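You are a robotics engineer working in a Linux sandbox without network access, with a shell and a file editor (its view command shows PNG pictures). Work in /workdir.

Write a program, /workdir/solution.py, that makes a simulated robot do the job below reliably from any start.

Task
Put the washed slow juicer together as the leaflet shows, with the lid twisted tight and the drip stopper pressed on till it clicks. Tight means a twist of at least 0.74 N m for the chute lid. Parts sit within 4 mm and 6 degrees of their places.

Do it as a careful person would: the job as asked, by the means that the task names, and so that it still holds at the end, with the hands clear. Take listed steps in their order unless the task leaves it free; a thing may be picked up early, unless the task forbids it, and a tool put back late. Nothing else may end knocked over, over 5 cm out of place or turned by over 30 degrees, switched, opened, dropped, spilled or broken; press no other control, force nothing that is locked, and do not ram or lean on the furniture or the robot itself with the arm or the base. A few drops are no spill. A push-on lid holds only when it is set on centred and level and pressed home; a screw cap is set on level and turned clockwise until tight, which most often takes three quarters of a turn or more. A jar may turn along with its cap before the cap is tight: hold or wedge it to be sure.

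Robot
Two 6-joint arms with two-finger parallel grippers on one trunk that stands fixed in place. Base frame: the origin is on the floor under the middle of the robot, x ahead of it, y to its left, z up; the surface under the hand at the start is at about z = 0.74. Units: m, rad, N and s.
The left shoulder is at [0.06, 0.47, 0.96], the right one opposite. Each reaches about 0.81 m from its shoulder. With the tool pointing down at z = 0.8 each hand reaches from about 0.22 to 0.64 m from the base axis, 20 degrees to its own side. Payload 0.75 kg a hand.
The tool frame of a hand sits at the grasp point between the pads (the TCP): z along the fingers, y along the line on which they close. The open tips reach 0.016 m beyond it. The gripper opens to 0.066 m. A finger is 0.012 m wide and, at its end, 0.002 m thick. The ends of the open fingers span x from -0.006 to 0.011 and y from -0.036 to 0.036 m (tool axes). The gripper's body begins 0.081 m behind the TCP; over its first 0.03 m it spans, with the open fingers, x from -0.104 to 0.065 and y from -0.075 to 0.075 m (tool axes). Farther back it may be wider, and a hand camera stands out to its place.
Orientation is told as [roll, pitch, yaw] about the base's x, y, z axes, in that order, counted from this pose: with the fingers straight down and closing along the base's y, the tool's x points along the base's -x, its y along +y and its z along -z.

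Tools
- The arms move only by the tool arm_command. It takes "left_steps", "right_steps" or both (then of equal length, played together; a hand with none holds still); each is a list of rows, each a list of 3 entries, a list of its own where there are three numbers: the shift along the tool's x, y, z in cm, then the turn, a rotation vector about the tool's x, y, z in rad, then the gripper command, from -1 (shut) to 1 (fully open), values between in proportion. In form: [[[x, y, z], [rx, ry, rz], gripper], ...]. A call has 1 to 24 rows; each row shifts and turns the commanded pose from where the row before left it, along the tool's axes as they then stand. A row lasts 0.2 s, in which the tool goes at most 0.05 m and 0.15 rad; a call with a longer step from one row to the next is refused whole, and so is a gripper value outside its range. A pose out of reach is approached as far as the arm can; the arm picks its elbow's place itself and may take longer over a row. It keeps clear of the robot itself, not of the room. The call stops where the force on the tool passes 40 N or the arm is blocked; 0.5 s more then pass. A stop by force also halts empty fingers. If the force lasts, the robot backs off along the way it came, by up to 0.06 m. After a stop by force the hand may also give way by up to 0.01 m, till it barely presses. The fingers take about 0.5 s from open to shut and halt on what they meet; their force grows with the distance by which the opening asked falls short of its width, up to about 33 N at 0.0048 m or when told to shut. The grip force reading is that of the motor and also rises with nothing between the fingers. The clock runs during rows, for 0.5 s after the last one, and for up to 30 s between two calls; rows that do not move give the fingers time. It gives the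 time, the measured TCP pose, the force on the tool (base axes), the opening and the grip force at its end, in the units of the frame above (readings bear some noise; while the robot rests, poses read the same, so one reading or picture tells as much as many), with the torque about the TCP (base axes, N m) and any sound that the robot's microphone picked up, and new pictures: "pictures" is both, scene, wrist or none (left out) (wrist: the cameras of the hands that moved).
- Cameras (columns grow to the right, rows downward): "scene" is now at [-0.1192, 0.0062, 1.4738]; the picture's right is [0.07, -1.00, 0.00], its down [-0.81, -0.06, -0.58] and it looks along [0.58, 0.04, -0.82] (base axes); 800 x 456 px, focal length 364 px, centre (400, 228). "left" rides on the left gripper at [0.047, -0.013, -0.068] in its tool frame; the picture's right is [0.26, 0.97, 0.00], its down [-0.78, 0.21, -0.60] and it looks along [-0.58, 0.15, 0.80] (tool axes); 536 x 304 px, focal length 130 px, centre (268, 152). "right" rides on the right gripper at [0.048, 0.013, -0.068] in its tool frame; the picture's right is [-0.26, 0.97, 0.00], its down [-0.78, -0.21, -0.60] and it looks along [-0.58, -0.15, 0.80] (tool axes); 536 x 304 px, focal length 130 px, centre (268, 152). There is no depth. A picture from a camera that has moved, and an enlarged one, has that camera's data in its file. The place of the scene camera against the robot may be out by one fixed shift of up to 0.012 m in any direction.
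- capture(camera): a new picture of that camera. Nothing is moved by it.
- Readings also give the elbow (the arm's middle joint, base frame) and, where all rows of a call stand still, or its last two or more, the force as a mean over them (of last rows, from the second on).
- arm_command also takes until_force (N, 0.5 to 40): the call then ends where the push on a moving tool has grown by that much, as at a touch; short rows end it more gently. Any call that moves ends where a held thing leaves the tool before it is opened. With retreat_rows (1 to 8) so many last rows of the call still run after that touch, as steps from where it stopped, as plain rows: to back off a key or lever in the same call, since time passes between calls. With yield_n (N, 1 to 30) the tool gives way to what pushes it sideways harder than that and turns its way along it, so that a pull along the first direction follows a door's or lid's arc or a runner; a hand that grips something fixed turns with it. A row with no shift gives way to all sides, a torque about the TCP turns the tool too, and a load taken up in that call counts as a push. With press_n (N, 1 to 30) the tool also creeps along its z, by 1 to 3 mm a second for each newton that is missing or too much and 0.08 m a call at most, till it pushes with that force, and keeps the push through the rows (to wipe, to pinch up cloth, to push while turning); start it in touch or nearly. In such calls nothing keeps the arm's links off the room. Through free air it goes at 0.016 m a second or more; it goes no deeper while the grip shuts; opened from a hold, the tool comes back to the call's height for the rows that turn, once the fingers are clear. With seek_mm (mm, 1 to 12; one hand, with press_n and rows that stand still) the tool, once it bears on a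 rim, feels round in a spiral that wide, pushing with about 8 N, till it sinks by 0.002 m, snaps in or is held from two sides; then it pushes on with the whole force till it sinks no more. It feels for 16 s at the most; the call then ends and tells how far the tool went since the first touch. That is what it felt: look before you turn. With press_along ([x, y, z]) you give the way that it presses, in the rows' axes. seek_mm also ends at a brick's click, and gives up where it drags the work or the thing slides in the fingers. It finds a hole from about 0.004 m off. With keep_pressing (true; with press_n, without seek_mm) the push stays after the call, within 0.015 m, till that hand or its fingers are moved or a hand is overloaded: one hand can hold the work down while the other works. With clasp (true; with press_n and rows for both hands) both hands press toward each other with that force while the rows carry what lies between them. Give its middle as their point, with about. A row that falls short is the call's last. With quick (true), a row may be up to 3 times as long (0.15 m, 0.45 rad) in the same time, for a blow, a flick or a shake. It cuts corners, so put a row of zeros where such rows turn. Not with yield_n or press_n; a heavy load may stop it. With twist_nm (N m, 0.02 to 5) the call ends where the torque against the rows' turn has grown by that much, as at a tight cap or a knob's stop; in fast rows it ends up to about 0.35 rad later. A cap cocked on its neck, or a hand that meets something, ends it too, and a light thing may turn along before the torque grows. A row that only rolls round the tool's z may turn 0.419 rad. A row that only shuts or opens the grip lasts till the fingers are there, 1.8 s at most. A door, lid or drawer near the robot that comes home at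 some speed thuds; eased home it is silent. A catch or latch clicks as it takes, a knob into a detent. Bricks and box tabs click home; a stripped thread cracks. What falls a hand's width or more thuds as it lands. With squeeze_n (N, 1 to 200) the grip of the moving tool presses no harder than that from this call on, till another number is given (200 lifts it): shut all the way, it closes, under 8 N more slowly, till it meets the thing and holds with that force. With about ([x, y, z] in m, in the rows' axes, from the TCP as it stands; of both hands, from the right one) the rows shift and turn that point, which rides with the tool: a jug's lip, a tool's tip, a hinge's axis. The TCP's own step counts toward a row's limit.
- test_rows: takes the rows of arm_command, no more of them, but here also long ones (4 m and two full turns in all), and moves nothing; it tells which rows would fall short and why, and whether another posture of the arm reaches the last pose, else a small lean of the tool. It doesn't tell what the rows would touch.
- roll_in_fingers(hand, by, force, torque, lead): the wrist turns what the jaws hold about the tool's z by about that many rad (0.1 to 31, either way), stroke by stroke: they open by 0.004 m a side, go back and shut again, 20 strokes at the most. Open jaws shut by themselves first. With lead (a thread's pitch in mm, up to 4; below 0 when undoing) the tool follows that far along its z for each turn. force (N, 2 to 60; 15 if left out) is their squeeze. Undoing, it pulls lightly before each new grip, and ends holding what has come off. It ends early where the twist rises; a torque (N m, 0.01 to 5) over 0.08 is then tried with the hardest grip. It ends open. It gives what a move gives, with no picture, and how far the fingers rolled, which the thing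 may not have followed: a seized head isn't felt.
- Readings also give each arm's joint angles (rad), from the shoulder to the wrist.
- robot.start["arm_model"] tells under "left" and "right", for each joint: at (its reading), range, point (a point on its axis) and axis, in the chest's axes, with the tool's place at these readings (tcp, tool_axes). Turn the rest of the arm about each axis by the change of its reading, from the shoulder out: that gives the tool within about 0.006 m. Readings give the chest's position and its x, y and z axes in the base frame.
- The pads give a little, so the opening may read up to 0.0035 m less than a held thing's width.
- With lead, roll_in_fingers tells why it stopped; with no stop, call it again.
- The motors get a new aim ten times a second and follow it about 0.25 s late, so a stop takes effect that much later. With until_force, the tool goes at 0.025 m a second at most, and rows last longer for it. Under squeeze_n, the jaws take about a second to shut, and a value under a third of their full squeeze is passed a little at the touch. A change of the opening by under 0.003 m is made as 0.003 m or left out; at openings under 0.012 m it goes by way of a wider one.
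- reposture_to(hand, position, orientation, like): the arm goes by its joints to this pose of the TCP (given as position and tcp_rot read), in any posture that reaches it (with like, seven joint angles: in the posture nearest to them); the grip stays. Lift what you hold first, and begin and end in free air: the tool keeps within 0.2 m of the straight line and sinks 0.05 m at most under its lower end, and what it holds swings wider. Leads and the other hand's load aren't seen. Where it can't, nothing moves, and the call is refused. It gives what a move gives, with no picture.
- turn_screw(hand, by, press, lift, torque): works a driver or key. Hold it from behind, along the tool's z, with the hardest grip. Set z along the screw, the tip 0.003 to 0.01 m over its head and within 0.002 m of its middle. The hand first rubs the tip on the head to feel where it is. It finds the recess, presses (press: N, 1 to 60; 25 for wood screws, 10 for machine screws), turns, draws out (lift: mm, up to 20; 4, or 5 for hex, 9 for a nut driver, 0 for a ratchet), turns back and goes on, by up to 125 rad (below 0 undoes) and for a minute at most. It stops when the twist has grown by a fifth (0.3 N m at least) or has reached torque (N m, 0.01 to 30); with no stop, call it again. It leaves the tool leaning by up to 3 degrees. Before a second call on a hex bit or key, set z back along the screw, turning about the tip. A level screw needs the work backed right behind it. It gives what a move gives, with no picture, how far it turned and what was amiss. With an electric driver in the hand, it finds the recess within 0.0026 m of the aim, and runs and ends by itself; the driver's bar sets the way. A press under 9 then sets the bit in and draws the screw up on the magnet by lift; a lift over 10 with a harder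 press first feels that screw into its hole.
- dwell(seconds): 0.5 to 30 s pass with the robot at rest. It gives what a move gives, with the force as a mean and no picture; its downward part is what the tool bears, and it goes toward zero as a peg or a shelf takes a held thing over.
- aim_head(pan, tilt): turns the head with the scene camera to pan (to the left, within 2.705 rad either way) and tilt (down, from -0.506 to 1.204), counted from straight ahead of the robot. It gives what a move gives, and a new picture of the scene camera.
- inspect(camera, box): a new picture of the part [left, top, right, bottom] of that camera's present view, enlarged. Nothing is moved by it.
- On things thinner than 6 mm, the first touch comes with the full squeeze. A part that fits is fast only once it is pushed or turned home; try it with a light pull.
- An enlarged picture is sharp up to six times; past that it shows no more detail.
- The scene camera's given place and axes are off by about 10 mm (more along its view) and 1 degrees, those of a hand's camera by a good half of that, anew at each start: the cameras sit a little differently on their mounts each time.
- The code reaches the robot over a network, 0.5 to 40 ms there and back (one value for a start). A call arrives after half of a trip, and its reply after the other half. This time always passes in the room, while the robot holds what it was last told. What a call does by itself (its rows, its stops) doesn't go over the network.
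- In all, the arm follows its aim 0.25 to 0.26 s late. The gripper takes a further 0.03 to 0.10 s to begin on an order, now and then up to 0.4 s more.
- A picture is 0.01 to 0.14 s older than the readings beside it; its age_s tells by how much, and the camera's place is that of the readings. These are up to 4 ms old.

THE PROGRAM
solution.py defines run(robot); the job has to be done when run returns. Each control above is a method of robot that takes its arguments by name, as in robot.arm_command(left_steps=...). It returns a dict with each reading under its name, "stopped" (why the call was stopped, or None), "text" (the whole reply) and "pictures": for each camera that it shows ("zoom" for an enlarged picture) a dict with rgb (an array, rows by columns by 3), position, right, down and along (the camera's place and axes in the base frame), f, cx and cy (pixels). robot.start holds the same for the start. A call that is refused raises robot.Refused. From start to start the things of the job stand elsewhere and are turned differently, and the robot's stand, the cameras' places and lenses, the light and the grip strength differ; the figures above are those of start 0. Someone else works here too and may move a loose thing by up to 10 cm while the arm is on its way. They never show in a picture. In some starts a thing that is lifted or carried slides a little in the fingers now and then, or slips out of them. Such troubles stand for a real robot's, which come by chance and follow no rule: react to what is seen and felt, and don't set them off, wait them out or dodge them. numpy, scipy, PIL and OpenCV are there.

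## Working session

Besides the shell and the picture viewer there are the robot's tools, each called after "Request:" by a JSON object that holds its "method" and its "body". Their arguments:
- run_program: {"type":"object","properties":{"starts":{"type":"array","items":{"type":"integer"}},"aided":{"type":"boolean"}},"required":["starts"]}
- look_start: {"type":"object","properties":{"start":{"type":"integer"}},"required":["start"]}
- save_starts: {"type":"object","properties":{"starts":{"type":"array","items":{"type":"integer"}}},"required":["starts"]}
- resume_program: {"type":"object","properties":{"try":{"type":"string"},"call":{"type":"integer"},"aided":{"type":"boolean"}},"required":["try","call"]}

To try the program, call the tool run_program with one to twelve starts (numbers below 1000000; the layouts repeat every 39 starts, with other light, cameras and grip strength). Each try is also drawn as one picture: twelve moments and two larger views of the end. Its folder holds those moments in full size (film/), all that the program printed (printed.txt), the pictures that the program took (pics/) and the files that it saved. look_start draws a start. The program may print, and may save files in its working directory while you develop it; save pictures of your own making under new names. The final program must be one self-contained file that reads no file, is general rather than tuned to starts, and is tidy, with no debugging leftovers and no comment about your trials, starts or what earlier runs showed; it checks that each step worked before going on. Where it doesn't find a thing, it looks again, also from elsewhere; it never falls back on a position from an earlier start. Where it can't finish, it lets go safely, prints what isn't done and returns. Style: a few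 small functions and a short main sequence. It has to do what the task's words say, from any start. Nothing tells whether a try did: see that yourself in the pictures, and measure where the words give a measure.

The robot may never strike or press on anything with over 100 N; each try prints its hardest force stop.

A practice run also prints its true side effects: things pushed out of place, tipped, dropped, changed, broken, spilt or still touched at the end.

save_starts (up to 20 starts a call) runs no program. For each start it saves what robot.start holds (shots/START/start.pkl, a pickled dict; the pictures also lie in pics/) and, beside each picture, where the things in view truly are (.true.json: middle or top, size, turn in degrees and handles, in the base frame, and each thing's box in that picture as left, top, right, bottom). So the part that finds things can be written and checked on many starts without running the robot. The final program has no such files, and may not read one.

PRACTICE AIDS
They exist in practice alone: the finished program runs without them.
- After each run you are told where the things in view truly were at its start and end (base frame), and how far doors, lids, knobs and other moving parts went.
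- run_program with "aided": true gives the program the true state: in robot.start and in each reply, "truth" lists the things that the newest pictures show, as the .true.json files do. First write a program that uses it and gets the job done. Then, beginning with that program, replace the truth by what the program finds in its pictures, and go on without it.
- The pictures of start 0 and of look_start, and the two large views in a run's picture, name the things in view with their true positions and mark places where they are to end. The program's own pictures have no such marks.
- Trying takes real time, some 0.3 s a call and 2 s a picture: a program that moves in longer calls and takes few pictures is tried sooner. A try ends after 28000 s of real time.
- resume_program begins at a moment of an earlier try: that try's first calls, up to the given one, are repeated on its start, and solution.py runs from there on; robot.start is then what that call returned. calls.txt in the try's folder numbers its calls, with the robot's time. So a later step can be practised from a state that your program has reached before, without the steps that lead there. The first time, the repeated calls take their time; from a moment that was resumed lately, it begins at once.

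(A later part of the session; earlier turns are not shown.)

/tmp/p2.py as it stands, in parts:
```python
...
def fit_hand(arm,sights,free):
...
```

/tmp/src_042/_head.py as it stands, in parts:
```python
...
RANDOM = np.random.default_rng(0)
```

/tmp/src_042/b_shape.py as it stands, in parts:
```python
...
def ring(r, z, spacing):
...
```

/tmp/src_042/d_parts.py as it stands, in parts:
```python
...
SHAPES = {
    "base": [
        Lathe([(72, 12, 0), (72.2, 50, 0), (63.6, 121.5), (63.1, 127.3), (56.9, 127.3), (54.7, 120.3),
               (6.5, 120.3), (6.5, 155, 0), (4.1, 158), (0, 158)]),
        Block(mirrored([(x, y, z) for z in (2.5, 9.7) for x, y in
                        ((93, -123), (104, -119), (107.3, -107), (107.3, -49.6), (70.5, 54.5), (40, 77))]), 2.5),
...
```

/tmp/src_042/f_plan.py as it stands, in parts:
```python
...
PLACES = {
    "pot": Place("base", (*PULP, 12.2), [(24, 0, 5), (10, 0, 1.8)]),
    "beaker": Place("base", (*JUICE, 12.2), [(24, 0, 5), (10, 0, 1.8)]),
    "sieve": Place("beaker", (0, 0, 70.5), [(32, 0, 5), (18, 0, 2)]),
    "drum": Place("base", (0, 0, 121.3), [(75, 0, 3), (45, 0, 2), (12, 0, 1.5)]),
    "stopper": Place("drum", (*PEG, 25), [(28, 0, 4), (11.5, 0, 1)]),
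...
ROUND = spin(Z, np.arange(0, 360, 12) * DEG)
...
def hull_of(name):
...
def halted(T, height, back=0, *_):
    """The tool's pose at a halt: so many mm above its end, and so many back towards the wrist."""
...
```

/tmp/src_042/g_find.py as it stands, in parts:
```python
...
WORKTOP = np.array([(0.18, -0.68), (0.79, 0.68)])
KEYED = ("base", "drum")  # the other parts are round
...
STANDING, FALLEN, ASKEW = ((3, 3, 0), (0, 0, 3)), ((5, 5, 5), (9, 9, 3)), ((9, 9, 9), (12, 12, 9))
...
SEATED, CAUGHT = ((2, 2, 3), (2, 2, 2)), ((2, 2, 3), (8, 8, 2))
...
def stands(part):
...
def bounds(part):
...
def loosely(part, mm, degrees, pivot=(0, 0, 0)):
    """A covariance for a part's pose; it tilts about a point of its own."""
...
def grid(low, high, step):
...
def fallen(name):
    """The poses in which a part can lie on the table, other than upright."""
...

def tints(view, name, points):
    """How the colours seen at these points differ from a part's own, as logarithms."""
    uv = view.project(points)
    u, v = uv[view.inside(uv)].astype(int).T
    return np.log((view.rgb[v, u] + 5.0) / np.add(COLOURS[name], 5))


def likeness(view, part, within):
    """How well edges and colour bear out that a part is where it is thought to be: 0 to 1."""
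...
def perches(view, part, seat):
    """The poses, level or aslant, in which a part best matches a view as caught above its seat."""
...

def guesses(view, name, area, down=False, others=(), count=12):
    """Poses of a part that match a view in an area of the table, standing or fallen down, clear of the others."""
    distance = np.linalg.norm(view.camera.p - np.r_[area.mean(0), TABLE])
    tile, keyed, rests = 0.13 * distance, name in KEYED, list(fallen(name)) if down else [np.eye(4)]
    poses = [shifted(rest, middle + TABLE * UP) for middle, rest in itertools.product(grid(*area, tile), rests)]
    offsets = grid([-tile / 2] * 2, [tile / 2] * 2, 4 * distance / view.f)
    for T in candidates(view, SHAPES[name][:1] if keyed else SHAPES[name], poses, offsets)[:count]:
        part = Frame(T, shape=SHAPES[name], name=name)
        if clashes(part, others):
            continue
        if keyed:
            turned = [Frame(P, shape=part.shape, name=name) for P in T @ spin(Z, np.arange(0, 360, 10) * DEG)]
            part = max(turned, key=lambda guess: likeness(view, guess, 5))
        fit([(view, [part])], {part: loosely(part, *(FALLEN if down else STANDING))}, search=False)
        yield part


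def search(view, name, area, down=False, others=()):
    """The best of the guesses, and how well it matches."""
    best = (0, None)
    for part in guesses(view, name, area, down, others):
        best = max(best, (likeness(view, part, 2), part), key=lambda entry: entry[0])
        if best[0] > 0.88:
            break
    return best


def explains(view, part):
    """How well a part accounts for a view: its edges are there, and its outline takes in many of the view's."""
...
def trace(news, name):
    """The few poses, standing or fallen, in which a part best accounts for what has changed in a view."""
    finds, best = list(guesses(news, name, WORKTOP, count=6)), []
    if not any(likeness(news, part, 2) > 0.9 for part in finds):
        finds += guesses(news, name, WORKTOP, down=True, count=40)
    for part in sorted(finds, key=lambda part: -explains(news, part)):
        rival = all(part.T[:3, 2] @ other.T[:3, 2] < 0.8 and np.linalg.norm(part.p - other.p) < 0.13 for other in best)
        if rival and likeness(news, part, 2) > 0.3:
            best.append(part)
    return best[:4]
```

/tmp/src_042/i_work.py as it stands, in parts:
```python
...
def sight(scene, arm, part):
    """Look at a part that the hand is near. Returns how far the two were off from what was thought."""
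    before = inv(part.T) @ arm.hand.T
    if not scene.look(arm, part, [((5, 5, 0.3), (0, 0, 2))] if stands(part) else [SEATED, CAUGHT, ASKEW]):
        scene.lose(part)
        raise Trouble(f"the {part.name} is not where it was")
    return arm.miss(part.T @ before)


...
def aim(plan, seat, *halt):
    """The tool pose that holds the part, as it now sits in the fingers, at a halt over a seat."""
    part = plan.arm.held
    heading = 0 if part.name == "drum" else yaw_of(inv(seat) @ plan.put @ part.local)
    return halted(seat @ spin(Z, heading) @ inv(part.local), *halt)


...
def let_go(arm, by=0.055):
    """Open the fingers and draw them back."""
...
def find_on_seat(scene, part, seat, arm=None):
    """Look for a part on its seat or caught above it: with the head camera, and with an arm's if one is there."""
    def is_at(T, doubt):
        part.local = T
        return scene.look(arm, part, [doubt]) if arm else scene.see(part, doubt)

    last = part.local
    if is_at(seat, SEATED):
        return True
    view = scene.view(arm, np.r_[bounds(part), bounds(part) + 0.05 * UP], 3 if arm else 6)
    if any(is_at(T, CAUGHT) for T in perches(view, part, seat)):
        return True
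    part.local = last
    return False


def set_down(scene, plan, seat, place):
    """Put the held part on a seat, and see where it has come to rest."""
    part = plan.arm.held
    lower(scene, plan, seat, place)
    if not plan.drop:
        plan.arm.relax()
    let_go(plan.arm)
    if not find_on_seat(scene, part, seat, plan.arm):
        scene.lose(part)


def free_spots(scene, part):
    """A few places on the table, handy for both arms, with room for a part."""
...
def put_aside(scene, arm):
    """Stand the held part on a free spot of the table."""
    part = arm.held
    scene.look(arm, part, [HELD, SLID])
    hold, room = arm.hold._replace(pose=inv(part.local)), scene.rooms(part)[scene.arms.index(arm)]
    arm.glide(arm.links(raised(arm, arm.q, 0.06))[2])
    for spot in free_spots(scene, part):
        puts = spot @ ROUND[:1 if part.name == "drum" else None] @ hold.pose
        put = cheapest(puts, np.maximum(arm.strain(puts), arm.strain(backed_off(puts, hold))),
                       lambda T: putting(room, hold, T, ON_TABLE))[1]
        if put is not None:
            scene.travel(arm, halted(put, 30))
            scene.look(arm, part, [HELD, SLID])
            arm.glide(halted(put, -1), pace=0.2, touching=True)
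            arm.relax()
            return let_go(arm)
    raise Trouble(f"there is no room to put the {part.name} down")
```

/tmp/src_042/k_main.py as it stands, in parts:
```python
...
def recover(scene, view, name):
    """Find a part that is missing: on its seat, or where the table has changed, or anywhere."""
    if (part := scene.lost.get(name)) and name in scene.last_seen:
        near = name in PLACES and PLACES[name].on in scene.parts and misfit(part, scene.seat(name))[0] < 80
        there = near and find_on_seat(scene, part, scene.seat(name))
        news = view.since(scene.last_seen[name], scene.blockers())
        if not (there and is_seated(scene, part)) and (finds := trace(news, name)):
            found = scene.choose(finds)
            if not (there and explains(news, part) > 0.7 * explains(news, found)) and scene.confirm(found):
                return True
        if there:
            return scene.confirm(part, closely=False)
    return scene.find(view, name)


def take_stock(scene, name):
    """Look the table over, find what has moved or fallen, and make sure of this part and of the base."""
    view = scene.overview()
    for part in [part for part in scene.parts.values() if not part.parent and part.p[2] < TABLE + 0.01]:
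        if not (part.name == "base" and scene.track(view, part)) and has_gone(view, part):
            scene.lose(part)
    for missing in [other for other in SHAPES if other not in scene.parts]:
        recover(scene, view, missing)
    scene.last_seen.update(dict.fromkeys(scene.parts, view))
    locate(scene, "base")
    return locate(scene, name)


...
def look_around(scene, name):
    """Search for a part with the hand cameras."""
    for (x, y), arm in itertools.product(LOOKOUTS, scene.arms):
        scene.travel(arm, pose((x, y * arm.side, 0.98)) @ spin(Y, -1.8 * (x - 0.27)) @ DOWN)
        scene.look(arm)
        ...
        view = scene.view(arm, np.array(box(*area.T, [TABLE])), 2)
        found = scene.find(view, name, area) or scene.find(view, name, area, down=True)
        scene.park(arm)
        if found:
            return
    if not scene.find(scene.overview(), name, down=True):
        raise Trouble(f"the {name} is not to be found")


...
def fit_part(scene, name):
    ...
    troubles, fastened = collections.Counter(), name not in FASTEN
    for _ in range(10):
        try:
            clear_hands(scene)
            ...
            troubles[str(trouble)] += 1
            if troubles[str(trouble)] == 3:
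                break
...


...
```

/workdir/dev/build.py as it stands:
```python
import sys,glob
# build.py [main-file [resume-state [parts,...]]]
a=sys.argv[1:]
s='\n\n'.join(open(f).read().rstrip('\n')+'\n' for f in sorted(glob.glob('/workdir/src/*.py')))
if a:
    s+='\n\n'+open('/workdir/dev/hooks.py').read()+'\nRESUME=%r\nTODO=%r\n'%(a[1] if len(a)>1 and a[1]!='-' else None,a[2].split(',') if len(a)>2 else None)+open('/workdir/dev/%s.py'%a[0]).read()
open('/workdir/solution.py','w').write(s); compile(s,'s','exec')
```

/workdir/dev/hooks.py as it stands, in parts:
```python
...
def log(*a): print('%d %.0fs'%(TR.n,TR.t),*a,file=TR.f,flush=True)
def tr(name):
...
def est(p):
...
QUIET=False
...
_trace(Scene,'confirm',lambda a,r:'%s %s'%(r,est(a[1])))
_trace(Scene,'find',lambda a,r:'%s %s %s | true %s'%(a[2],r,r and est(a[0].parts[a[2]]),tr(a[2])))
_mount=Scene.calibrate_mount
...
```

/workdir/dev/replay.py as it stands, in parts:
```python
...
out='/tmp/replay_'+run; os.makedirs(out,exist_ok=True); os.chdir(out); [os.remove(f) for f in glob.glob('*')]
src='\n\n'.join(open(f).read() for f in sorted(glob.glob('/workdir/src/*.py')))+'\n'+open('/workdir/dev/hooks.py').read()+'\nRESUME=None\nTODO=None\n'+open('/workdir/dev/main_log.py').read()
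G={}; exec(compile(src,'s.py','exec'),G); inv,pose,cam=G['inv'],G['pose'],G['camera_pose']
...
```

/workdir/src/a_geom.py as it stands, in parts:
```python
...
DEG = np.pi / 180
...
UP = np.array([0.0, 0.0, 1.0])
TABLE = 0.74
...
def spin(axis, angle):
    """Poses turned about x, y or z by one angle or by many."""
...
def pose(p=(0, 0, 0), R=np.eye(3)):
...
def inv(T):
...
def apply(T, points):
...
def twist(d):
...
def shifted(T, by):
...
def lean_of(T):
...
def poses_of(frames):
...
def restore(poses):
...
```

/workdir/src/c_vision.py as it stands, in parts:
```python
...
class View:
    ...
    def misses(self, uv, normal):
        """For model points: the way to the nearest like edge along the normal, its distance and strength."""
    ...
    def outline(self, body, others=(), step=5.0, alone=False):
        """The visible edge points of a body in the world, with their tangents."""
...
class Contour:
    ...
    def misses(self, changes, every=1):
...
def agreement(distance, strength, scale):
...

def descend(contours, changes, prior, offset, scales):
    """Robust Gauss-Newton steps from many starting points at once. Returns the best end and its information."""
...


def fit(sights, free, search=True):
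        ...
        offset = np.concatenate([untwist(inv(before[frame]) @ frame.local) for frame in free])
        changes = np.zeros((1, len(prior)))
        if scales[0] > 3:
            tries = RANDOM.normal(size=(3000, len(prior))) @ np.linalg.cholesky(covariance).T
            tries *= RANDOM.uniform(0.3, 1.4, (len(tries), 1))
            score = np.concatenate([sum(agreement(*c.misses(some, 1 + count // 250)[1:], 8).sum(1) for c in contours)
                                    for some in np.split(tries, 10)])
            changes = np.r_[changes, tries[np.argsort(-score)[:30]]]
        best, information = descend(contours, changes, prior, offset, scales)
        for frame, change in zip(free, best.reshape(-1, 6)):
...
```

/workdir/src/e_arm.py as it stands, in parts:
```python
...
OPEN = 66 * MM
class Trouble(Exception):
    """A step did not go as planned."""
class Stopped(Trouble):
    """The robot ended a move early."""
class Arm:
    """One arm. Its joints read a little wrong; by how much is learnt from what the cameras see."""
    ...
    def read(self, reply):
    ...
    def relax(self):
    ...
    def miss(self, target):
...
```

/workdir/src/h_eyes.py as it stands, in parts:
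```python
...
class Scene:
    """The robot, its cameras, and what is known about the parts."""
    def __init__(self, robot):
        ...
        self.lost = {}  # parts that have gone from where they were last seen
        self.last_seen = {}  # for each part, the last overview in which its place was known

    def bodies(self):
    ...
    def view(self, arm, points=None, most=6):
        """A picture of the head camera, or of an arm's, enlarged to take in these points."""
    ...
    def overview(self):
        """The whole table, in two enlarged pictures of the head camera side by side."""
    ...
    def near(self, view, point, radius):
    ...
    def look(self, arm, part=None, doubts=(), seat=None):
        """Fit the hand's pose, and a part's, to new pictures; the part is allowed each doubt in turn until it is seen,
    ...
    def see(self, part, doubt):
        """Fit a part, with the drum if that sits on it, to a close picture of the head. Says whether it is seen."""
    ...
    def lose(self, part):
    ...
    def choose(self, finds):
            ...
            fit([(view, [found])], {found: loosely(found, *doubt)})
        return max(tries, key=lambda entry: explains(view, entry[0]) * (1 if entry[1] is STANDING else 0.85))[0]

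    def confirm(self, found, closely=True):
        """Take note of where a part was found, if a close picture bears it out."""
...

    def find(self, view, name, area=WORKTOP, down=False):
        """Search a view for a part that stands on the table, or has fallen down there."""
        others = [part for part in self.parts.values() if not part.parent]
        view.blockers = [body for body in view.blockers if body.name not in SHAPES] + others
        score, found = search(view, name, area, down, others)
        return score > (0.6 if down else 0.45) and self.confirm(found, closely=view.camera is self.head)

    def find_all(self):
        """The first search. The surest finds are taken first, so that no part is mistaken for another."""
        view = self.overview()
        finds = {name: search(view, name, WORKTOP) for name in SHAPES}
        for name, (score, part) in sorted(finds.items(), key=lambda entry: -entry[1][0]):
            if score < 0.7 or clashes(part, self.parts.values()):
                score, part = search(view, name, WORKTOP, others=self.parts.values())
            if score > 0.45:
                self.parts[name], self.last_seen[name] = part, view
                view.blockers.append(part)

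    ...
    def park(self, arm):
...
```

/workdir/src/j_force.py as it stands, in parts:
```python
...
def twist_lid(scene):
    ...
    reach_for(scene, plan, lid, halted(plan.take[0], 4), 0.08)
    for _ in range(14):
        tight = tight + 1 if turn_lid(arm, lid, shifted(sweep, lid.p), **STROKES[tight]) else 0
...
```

```bash
cd /workdir; export OMP_NUM_THREADS=1 OPENBLAS_NUM_THREADS=1; python3 - <<'EOF'
def sub(f,a,b):
    s=open(f).read(); assert s.count(a)==1,(f,a,s.count(a)); open(f,'w').write(s.replace(a,b))
sub('src/c_vision.py',"""        changes = np.zeros((1, len(prior)))
        if scales[0] > 3:
            tries = RANDOM.normal(size=(3000, len(prior))) @ np.linalg.cholesky(covariance).T
            tries *= RANDOM.uniform(0.3, 1.4, (len(tries), 1))
            score = np.concatenate([sum(agreement(*c.misses(some, 1 + count // 250)[1:], 8).sum(1) for c in contours)
                                    for some in np.split(tries, 10)])
            changes = np.r_[changes, tries[np.argsort(-score)[:30]]]
""","""        changes = scatter(contours, covariance, 1 + count // 250) if scales[0] > 3 else np.zeros((1, len(prior)))
""")
sub('src/c_vision.py',"def descend(",'''def scatter(contours, covariance, every):
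    """Starting points for a fit: no change, and the best of many random ones, drawn ever closer round the best."""
    root, best = np.linalg.cholesky(covariance).T, [np.zeros((1, len(covariance)))]
    for width in (1, 0.6, 0.4, 0.25):
        steps = RANDOM.normal(size=(1000, len(root))) @ root * RANDOM.uniform(0.3, 1.4, (1000, 1))
        tries = np.resize(best[-1], steps.shape) + width * steps
        score = np.concatenate([sum(agreement(*c.misses(some, every)[1:], 8).sum(1) for c in contours)
                                for some in np.split(tries, 4)])
        best.append(tries[np.argsort(-score)[:30]])
    return np.r_[best[0], best[1][:15], best[-1][:15]]


def descend(''')
sub('src/g_find.py',"def tints(",'''def leaning(name, leans):
    """Poses in which a part touches the table at these leans, to all sides, with its middle over the origin."""
    hull = hull_of(name)
    for axis in (axis for lean in leans for axis in ring(lean, 0, 0.4)[:None if lean else 1]):
        T = twist(np.r_[0, 0, 0, axis]) @ pose(-hull.middle * UP)
        yield shifted(T, -apply(T, hull.corners)[:, 2].min() * UP)


def tints(''')
sub('src/g_find.py','''def guesses(view, name, area, down=False, others=(), count=12):
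    """Poses of a part that match a view in an area of the table, standing or fallen down, clear of the others."""
    distance = np.linalg.norm(view.camera.p - np.r_[area.mean(0), TABLE])
    tile, keyed, rests = 0.13 * distance, name in KEYED, list(fallen(name)) if down else [np.eye(4)]
    poses = [shifted(rest, middle + TABLE * UP) for middle, rest in itertools.product(grid(*area, tile), rests)]
''','''def guesses(view, name, area, down=(), others=(), count=12):
    """Poses of a part that match a view in an area of the table, clear of the others: standing, or down as given."""
    distance = np.linalg.norm(view.camera.p - np.r_[area.mean(0), TABLE])
    tile, keyed, rests = 0.13 * distance, name in KEYED, down or [np.eye(4)]
    poses = [shifted(rest, middle + TABLE * UP) for middle, rest in itertools.product(grid(*area, tile), rests)]
''')
sub('src/g_find.py',"for part in guesses(view, name, area, down, others):","for part in guesses(view, name, area, fallen(name) if down else (), others):")
sub('src/g_find.py','''    """The few poses, standing or fallen, in which a part best accounts for what has changed in a view."""
    finds, best = list(guesses(news, name, WORKTOP, count=6)), []
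    if not any(likeness(news, part, 2) > 0.9 for part in finds):
        finds += guesses(news, name, WORKTOP, down=True, count=40)
    for part in sorted(finds, key=lambda part: -explains(news, part)):
        rival = all(part.T[:3, 2] @ other.T[:3, 2] < 0.8 and np.linalg.norm(part.p - other.p) < 0.13 for other in best)
        if rival and likeness(news, part, 2) > 0.3:
            best.append(part)
    return best[:4]
''','''    """The few poses, standing, fallen or leaning, in which a part best accounts for what has changed in a view."""
    def alike(one, other):
        return stands(one) == stands(other) and one.T[:3, 2] @ other.T[:3, 2] > 0.9

    finds, best = list(guesses(news, name, WORKTOP, count=6)), []
    if not any(likeness(news, part, 2) > 0.9 for part in finds):
        finds += guesses(news, name, WORKTOP, fallen(name), count=40)
        for part in sorted(finds, key=lambda part: -explains(news, part))[:1]:
            area = bounds(part).mean(0)[:2] + [[-0.02], [0.02]]
            finds += guesses(news, name, area, leaning(name, np.arange(0.25, 3, 0.25)), count=30)
    for part in sorted(finds, key=lambda part: -explains(news, part)):
        rival = all(not alike(part, other) and np.linalg.norm(part.p - other.p) < 0.13 for other in best)
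        if rival and likeness(news, part, 2) > 0.3:
            best.append(part)
    return best[:6] + [part for part in best[6:] if stands(part)]
''')
EOF
cat > /tmp/p3.py <<'EOF'
def sight(scene,arm,part):
    if part.name!='beaker' or 'F' not in globals(): return _sight(scene,arm,part)
    global QUIET
    points=np.r_[bounds(part)]
    wrist,head=scene.view(arm,points,3),scene.view(None,points)
    sights=[(wrist,scene.near(wrist,arm.hand.p,.2)),(head,scene.near(head,arm.hand.p,.15)+arm.fingers)]
    for T in F:
        part.local=T; log('try',est(part)); b=poses_of([arm.hand]); fit_hand(arm,sights,{part:loosely(part,*FALLEN)}); log(' ->',est(part)); restore(b); TR.n+=1
    raise SystemExit
_ch=Scene.choose
def ch(self,finds):
    global F
    r=_ch(self,finds); F=[f.local for f in finds]; return r
Scene.choose=ch
EOF
sed -i '1i _sight=sight' /tmp/p3.py; PATCH=/tmp/p3.py python3 dev/replay.py 041_start29 111:8 2>&1 | tail -3; cut -c1-400 /tmp/replay_041_start29/log.txt | grep -v "glide\|trim" | sed -n '/lose beaker/,$p' | grep -v "^  " | sed -n 5,70p
```

```text
109 43s - trace beaker ['0.93 beaker 416.7 -165.5 z88.4 t161.9 y-5', '0.91 beaker 415.1 -164.5 z7.3 t16.6 y-1', '0.89 beaker 430.8 -170.3 z28.5 t85.3 y147', '0.87 beaker 423.3 -167.7 z44.0 t96.7 y1', '0.70 beaker 445.2 -186.0 z76.9 t131.0 y4', '0.55 beaker 435.4 -180.3 z89.7 t159.3 y9', '0.33 beaker 421.2 -171.7 z-0.0 t0.0 y-0'] | true None 15.8s
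110 43s   fit 0.16 beak:0.16 | beaker [-2.4  0.3 -0.   0.  -0.   0. ] 0.2s
110 43s   fit 0.64 beak:0.64 | beaker [-2.2 -2.5 -3.4 -1.4  0.4  0. ] 0.2s
110 43s   fit 0.80 beak:0.80 | beaker [ 0.5 -0.1 -0.4  0.3 -0.2  0. ] 0.2s
110 43s   fit 0.53 beak:0.53 | beaker [-0.   0.2  3.1  0.1 -3.1  0. ] 0.2s
110 43s   fit 0.59 beak:0.59 | beaker [-5.4  2.3 -5.1  0.5  0.3 -0. ] 0.2s
110 43s   fit 0.37 beak:0.37 | beaker [ 1.3 -2.   6.9  0.2  0.7 -0. ] 0.2s
110 43s   fit 0.65 beak:0.65 | beaker [  4.9   1.2  -4.5 -13.   23.3  -0. ] 0.2s
110 43s   fit 0.57 beak:0.57 | beaker [ 1.2 17.1 -2.8 16.2 -1.1 -0. ] 0.2s
110 43s - choose beaker 415.5 -164.6 z6.9 t16.8 y-1 1.8s
111 43s   fit 0.81 beak:0.81 | beaker [ 0.1 -0.  -0.1 -0.  -0.   0. ] 0.2s
111 43s - confirm True beaker 415.5 -164.7 z6.8 t16.8 y-1 0.3s
111 43s - take_stock beaker misfit [196.4  -5.4  16.8] | true None | base base 465.1 -43.7 z0.0 t0.0 y-110 true None 19.9s
111 43s PLAN beaker right lean 34 flip 1 pinch 0 cost 5.2 drop 0 1.2s
111 43s - plan_part  1.3s
112 45s   travel r miss 19
112 45s    picture 119
114 45s try beaker 416.7 -165.5 z88.4 t161.9 y-5
114 45s   fit 0.67 pot:0.89 lid:0.99 base:0.68 beak:0.54 f:0.98 f:0.95 | hand [ 1.1 -0.8  0.4  0.3  0.2 -0.1] beaker [-2.4 -2.7 -0.9 -2.3  1.4 -0. ] 0.4s
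114 45s      per view [['beaker 338 0.47'], ['beaker 489 0.59']]
114 45s   fit 0.66 pot:0.90 lid:0.98 base:0.68 beak:0.52 f:0.98 f:0.95 | hand [ 0.8 -0.8  0.7  0.3  0.3 -0.2] beaker [-2.2 -2.5 -0.1 -1.4  0.5  0. ] 0.5s
114 45s      per view [['beaker 336 0.45'], ['beaker 485 0.57']]
114 45s  -> beaker 415.2 -165.0 z89.9 t163.9 y-16
115 45s try beaker 415.1 -164.5 z7.3 t16.6 y-1
115 45s   fit 0.83 pot:0.90 lid:0.99 base:0.66 beak:0.78 f:0.98 f:0.93 | hand [ 1.  -0.8  0.5  0.3  0.2 -0.2] beaker [-0.6  0.6  0.8  0.2 -0.2  0. ] 0.5s
115 45s      per view [['beaker 174 0.70'], ['beaker 453 0.81']]
115 45s  -> beaker 414.4 -164.3 z8.3 t16.8 y-1
116 45s try beaker 430.8 -170.3 z28.5 t85.3 y147
116 45s   fit 0.57 pot:0.90 lid:0.99 base:0.68 beak:0.35 f:0.98 f:0.98 | hand [ 1.  -0.8  0.5  0.3  0.3 -0. ] beaker [ 3.6 -0.5 -2.   0.8 -0.6 -0. ] 0.4s
116 45s      per view [['beaker 286 0.06'], ['beaker 433 0.55']]
116 45s   fit 0.56 pot:0.89 lid:0.99 base:0.68 beak:0.35 f:0.98 f:0.98 | hand [ 0.9 -0.8  0.5  0.4  0.4  0. ] beaker [ 3.4 -0.4 -1.8  0.8 -0.6  0. ] 0.5s
116 45s      per view [['beaker 289 0.06'], ['beaker 434 0.53']]
116 45s  -> beaker 432.8 -170.4 z24.8 t84.7 y146
117 45s try beaker 423.3 -167.7 z44.0 t96.7 y1
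117 45s   fit 0.59 pot:0.91 lid:0.99 base:0.67 beak:0.40 f:0.98 f:0.95 | hand [ 1.  -0.7  0.5  0.3  0.3 -0.1] beaker [-4.5  2.  -4.2  0.5  0.2 -0. ] 0.4s
117 45s      per view [['beaker 306 0.09'], ['beaker 475 0.61']]
117 45s   fit 0.59 pot:0.90 lid:0.99 base:0.68 beak:0.40 f:0.98 f:0.98 | hand [ 0.9 -0.8  0.5  0.4  0.4 -0. ] beaker [-2.7  1.2 -2.4  0.5  0.1  0. ] 0.5s
117 45s      per view [['beaker 306 0.08'], ['beaker 475 0.61']]
117 45s  -> beaker 419.6 -166.7 z49.2 t97.2 y1
118 45s try beaker 445.2 -186.0 z76.9 t131.0 y4
118 45s   fit 0.46 pot:0.91 lid:0.99 base:0.67 beak:0.22 f:0.98 f:0.98 | hand [ 1.1 -0.8  0.5  0.3  0.3 -0. ] beaker [-1.9 -0.6  2.9 -1.8  9.8  0. ] 0.5s
118 45s      per view [['beaker 436 0.15'], ['beaker 412 0.24']]
118 45s   fit 0.48 pot:0.90 lid:0.99 base:0.68 beak:0.27 f:0.98 f:0.98 | hand [ 0.9 -0.7  0.6  0.4  0.4  0.1] beaker [-1.8  0.2  3.7 -1.7  9.3  0. ] 0.5s
118 45s      per view [['beaker 436 0.17'], ['beaker 492 0.35']]
118 45s  -> beaker 445.7 -182.6 z76.0 t138.3 y20
119 45s try beaker 435.4 -180.3 z89.7 t159.3 y9
119 45s   fit 0.63 pot:0.89 lid:0.98 base:0.62 beak:0.49 f:0.98 f:0.98 | hand [ 0.3 -0.7  0.9  0.2  0.3 -0.1] beaker [  6.5   1.8  -8.7 -12.9  23.2   0. ] 0.5s
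119 45s      per view [['beaker 342 0.25'], ['beaker 491 0.67']]
119 45s   fit 0.61 pot:0.85 lid:0.87 base:0.47 beak:0.51 f:0.94 f:0.90 | hand [-2.9 -0.8  2.6  0.7 -0.5 -1.1] beaker [  4.5   1.1  -3.1 -13.   23.3  -0. ] 0.5s
119 45s      per view [['beaker 343 0.30'], ['beaker 490 0.66']]
119 45s  -> beaker 412.0 -164.6 z95.7 t163.3 y-172
120 45s try beaker 418.8 -171.4 z-0.0 t0.0 y0
120 45s   fit 0.61 pot:0.91 lid:0.99 base:0.68 beak:0.39 f:0.98 f:0.95 | hand [ 1.1 -0.8  0.4  0.3  0.3 -0.1] beaker [-1.2 14.1  3.7 13.  -0.9  0. ] 0.4s
120 45s      per view [['beaker 161 0.24'], ['beaker 441 0.44']]
120 45s   fit 0.67 pot:0.89 lid:0.85 base:0.19 beak:0.58 f:0.90 f:0.89 | hand [-12.   -0.2   8.7   0.5  -1.1  -0.4] beaker [ 6.  15.9 -6.  16.2 -0.9 -0. ] 0.4s
120 45s      per view [['beaker 153 0.59'], ['beaker 408 0.58']]
120 45s  -> beaker 417.0 -166.8 z3.7 t13.0 y0
```

```bash
cd /workdir; export OMP_NUM_THREADS=1 OPENBLAS_NUM_THREADS=1; python3 - <<'EOF'
def sub(f,a,b):
    s=open(f).read(); assert s.count(a)==1,(f,a,s.count(a)); open(f,'w').write(s.replace(a,b))
H='src/h_eyes.py'
sub(H,"""        self.last_seen = {}  # for each part, the last overview in which its place was known
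""","""        self.last_seen = {}  # for each part, the last overview in which its place was sure
        self.rivals = {}  # the other poses that a part may have, until a hand's camera has seen it
""")
sub(H,"""        return max(tries, key=lambda entry: explains(view, entry[0]) * (1 if entry[1] is STANDING else 0.85))[0]
""","""        tries.sort(key=lambda entry: -explains(view, entry[0]) * (1 if entry[1] is STANDING else 0.85))
        self.rivals[found.name] = [rival.local for rival, _ in tries[1:5]]
        return tries[0][0]
""")
sub(H,'''    def find(self, view, name, area=WORKTOP, down=False):
        """Search a view for a part that stands on the table, or has fallen down there."""
        others = [part for part in self.parts.values() if not part.parent]
        view.blockers = [body for body in view.blockers if body.name not in SHAPES] + others
        score, found = search(view, name, area, down, others)
        return score > (0.6 if down else 0.45) and self.confirm(found, closely=view.camera is self.head)
''','''    def find(self, view, name, area=WORKTOP, down=False):
        """Search a view for a part that stands on the table, or has fallen down there. Returns a guess, or nothing."""
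        others = [part for part in self.parts.values() if not part.parent]
        view.blockers = [body for body in view.blockers if body.name not in SHAPES] + others
        score, found = search(view, name, area, down, others)
        return found if score > (0.6 if down else 0.45) else None

    def is_at(self, part, T, doubt, arm=None):
        """Take a part to be at a pose, and say whether it is seen there: by the head, or with an arm's camera too."""
        part.local = T
        return self.look(arm, part, [doubt]) if arm else self.see(part, doubt)

    def in_sight(self, part):
        """Whether most of a part would show to the head camera."""
        view = self.view(None, bounds(part))
        return len(view.outline(part)[0]) > 0.6 * len(view.outline(part, alone=True)[0])
''')
W='src/i_work.py'
sub(W,'''    before = inv(part.T) @ arm.hand.T
    if not scene.look(arm, part, [((5, 5, 0.3), (0, 0, 2))] if stands(part) else [SEATED, CAUGHT, ASKEW]):
        scene.lose(part)
        raise Trouble(f"the {part.name} is not where it was")
    return arm.miss(part.T @ before)
''','''    before, rivals = inv(part.T) @ arm.hand.T, scene.rivals.pop(part.name, ())
    if scene.look(arm, part, [((5, 5, 0.3), (0, 0, 2))] if stands(part) else [SEATED, CAUGHT, ASKEW]):
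        return arm.miss(part.T @ before)
    last = part.local
    if not any(scene.is_at(part, T, FALLEN, arm) for T in rivals):
        part.local = last
        scene.lose(part)
    raise Trouble(f"the {part.name} is not where it was")
''')
sub(W,'''    def is_at(T, doubt):
        part.local = T
        return scene.look(arm, part, [doubt]) if arm else scene.see(part, doubt)

    last = part.local
    if is_at(seat, SEATED):
''','''    last = part.local
    if scene.is_at(part, seat, SEATED, arm):
''')
sub(W,"if any(is_at(T, CAUGHT) for T in perches(view, part, seat)):","if any(scene.is_at(part, T, CAUGHT, arm) for T in perches(view, part, seat)):")
sub(W,'''    return halted(seat @ spin(Z, heading) @ inv(part.local), *halt)
''','''    put = seat @ spin(Z, heading) @ inv(part.local)
    if lean_of(inv(plan.put) @ put) > 25 * DEG:
        raise Trouble(f"the {part.name} has turned in the fingers")
    return halted(put, *halt)
''')
sub(W,'''    """Stand the held part on a free spot of the table."""''','''    """Set the held part down on a free spot of the table, as upright as the hand can."""''')
sub(W,'''    for spot in free_spots(scene, part):
        puts = spot @ ROUND[:1 if part.name == "drum" else None] @ hold.pose
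''','''    for lean, spot in itertools.product(np.arange(0, 1.7, 0.4), free_spots(scene, part)):
        puts = np.concatenate([spot @ rest @ ROUND @ hold.pose for rest in leaning(part.name, [lean])])
''')
sub(W,'''            arm.relax()
            return let_go(arm)
''','''            arm.relax()
            let_go(arm)
            return scene.lose(part) if lean else None
''')
K='src/k_main.py'
sub(K,"""    return scene.find(view, name)
""","""    return (found := scene.find(view, name)) and scene.confirm(found)
""")
sub(K,"    scene.last_seen.update(dict.fromkeys(scene.parts, view))","    scene.last_seen.update(dict.fromkeys(scene.parts.keys() - scene.rivals.keys(), view))")
sub(K,'''        found = scene.find(view, name, area) or scene.find(view, name, area, down=True)
        scene.park(arm)
        if found:
            return
    if not scene.find(scene.overview(), name, down=True):
''','''        finds = [scene.find(view, name, area, down) for down in (False, True)]
        scene.park(arm)
        if any(scene.confirm(found, closely=scene.in_sight(found)) for found in finds if found):
            return
    if not ((found := scene.find(scene.overview(), name, down=True)) and scene.confirm(found)):
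''')
sub(K,"for _ in range(10):","for _ in range(14):")
sub(K,"troubles[str(trouble)] == 3","troubles[str(trouble)] == 4")
sub('dev/hooks.py',"'%s %s %s | true %s'%(a[2],r,r and est(a[0].parts[a[2]]),tr(a[2]))","'%s %s | true %s'%(a[2],r and est(r),tr(a[2]))")
EOF
cat dev/main_drop.py | head -40; cat dev/stats.py; grep -h "left the tool" runs/03*/log.txt runs/02*/log.txt | grep "TROUBLE" | cut -c1-110 | awk '{print $5,$6,$15}' | sort | uniq -c | sort -rn | head -30; grep -l "left the tool" runs/03[0-4]*/log.txt | wc -l; ls -d runs/03[0-4]* | wc -l
```

```text
def vseat(self,name):
    on=PLACES[name].on; under=self.parts['base'].T if on=='base' else vseat(self,on)
    return pose(apply(under,np.array(PLACES[name].seat)*MM))@spin(Z,yaw_of(under))
def run(robot):
    global TR,QUIET,recover,fit_part
    TR=robot=Traced(robot); QUIET=True
    rng=np.random.default_rng(int(abs(robot.start['left_position'][0])*1e4)); real=TR.truth['base']['centre'][1]>0.01
    try:
        scene=Scene(robot); survey(scene); _rec=recover; gone=[]
        recover=lambda s,v,n: n in gone or _rec(s,v,n)
        for name in PLACES:
            try:
                if real and name in('pot','beaker','sieve','drum'):
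                    fit_part(scene,name); continue
                Scene.seat=vseat
                clear_hands(scene); part=take_stock(scene,name); plan,seat,place=plan_part(scene,part); pick_up(scene,part,plan); arm=plan.arm
                h=place.halts[0]; target=aim(plan,seat,max(h[0],plan.drop),h[1])
                others=[b for b in scene.bodies() if b not in (*arm.bodies,arm.held)]
                way=plan_way(Room(arm,others,max(.56,target[0,3],arm.hand.p[0],arm.held.p[0])+.12),arm.joints(target))
                Q=np.concatenate([np.linspace(a,b,2+int(np.abs(b-a).max()/.02)) for a,b in zip([arm.q,*way],way)]); k=int(rng.uniform(.1,1)*len(Q))
                arm.follow(Q[:k+1]); log('DROP',name,'share %.2f'%(k/len(Q)),est(part))
                arm.opening=min(OPEN,arm.width+.014); arm.follow(Q[k:k+4]); scene.lose(part); arm.held=None; gone.append(name)
                arm.set_opening(arm.opening); clear_hands(scene); scene.overview(); save_state(scene,'drop_'+name); log('LANDED',name,tr(name))
                pickle.dump(part.T,open('last_%s.pkl'%name,'wb'))
            except (Trouble,robot.Refused) as e: log('TROUBLE',name,e)
    except Exception:
        log(traceback.format_exc()); print(traceback.format_exc()[-600:])
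import glob,re,numpy as np,collections,sys
N=collections.Counter(); W=collections.defaultdict(list); S=collections.defaultdict(list)
for f in sorted(glob.glob('runs/%s_start*/log.txt'%sys.argv[1])):
    L=open(f).read().split('\n'); step=''; sd=False; lastfit=None; plan=None
    for i,l in enumerate(L):
        if 'STATE' in l: step=l.split()[3]
        if ' PLAN ' in l and 'None' not in l: plan=l
        if '- set_down' in l:
            sd=True; N[step]+=1
            g=[k for k in range(i,max(0,i-30),-1) if 'glide' in L[k]]
            if g:
                fl=[x for x in L[max(0,g[0]-8):g[0]] if ' fit ' in x]
                m=fl and re.search(r'\] %s \[(.*?)\]'%step,fl[-1])
                if m: v=np.array(m.group(1).split(),float); S[step].append(np.hypot(*v[:2]))
        m=re.search(r'- grasp w([\d.]+)',l)
        if m and plan: W[plan.split()[3]+plan.split('pinch')[1][:2]].append(float(m.group(1)))
        m=re.search(r'take_stock (\w+) misfit \[(.*?)\]',l)
        if m and sd:
            sd=False; v=np.array(m.group(2).split(),float)
            if not (np.abs(v)<[4.5,4,5]).all() and v[0]<40: print(f[5:-8],m.group(1),v,l.split('|')[1],plan and plan.split('PLAN')[1])
print(dict(N))
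for k,v in sorted(W.items()): print(k,'w',np.percentile(v,[0,5,50,95,100]).round(1),'slide',np.percentile(S[k[:-2]] or [0],[50,90,97,100]).round(1))
      2 pick_up Stopped 4
      1 the right hand):
      1 set_down Stopped 7
      1 set_down Stopped 6
      1 set_down Stopped 4
      1 set_down Stopped 16
      1 set_down Stopped 1
      1 line_up Stopped 1
      1 clear_hands Stopped 1
0
14
```

```bash
cd /workdir; export OMP_NUM_THREADS=1 OPENBLAS_NUM_THREADS=1; cat > dev/main_slip.py <<'EOF'
exec(open('/workdir/dev/main_log.py').read())
CHANCE=0.42; DROPPED=set(); GONE=[]; ARMED=[None]; RNG=[None]
_cmd=Arm.command
def command(self,aims,**o):
    if ARMED[0] is self and self.held and len(aims)>4:
        ARMED[0]=None; k=int(RNG[0].uniform(.15,.9)*len(aims)); name=self.held.name; DROPPED.add(name); send=self.robot.arm_command; w=self.width
        class R:
            def arm_command(_,**a):
                rows=a[self.name+'_steps'][:k+3]
                for r in rows[k:]: r[2]=float(min(1,2*(w+.014)/OPEN-1))
                return send(**{self.name+'_steps':rows})
        real,self.robot=self.robot,R()
        try: _cmd(self,aims[:24])
        finally: self.robot=real
        log('DROP',name,'row',k,'of',len(aims),est(self.held)); raise Stopped('the held thing left the tool')
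    return _cmd(self,aims,**o)
Arm.command=command
_lower=lower
def lower(scene,plan,seat,place):
    if RNG[0] is None: RNG[0]=np.random.default_rng(int(abs(TR.start['left_position'][0])*1e4)+int(abs(TR.start['right_position'][1])*1e4))
    name=plan.arm.held.name
    if name not in DROPPED:
        DROPPED.add(name)
        if RNG[0].uniform()<CHANCE: ARMED[0]=plan.arm
    return _lower(scene,plan,seat,place)
_rec=recover
def recover(s,v,n): return n in GONE or _rec(s,v,n)
_fp=fit_part
def fit_part(scene,name):
    if PLACES[name].on in GONE or name in('lid',) and 'drum' in GONE: GONE.append(name); return
    try: _fp(scene,name)
    except Trouble as e:
        log('FAIL',name,e,'| true',tr(name)); print('FAIL',name,e); GONE.append(name)
        if name in('drum','cage','basket','auger','seal'): raise
EOF
sed -i "s/^exec(open('\/workdir\/dev\/main_log.py').read())//" dev/main_slip.py; cat dev/main_log.py dev/main_slip.py > /tmp/ms.py; cp /tmp/ms.py dev/main_slip.py
python3 dev/build.py main_log; timeout 500 python3 dev/fake.py 3; python3 dev/build.py main_slip
```

```text
The juicer is put together.
3 time 363 calls 483 [] none [] worst (9.8, 'cage')
```

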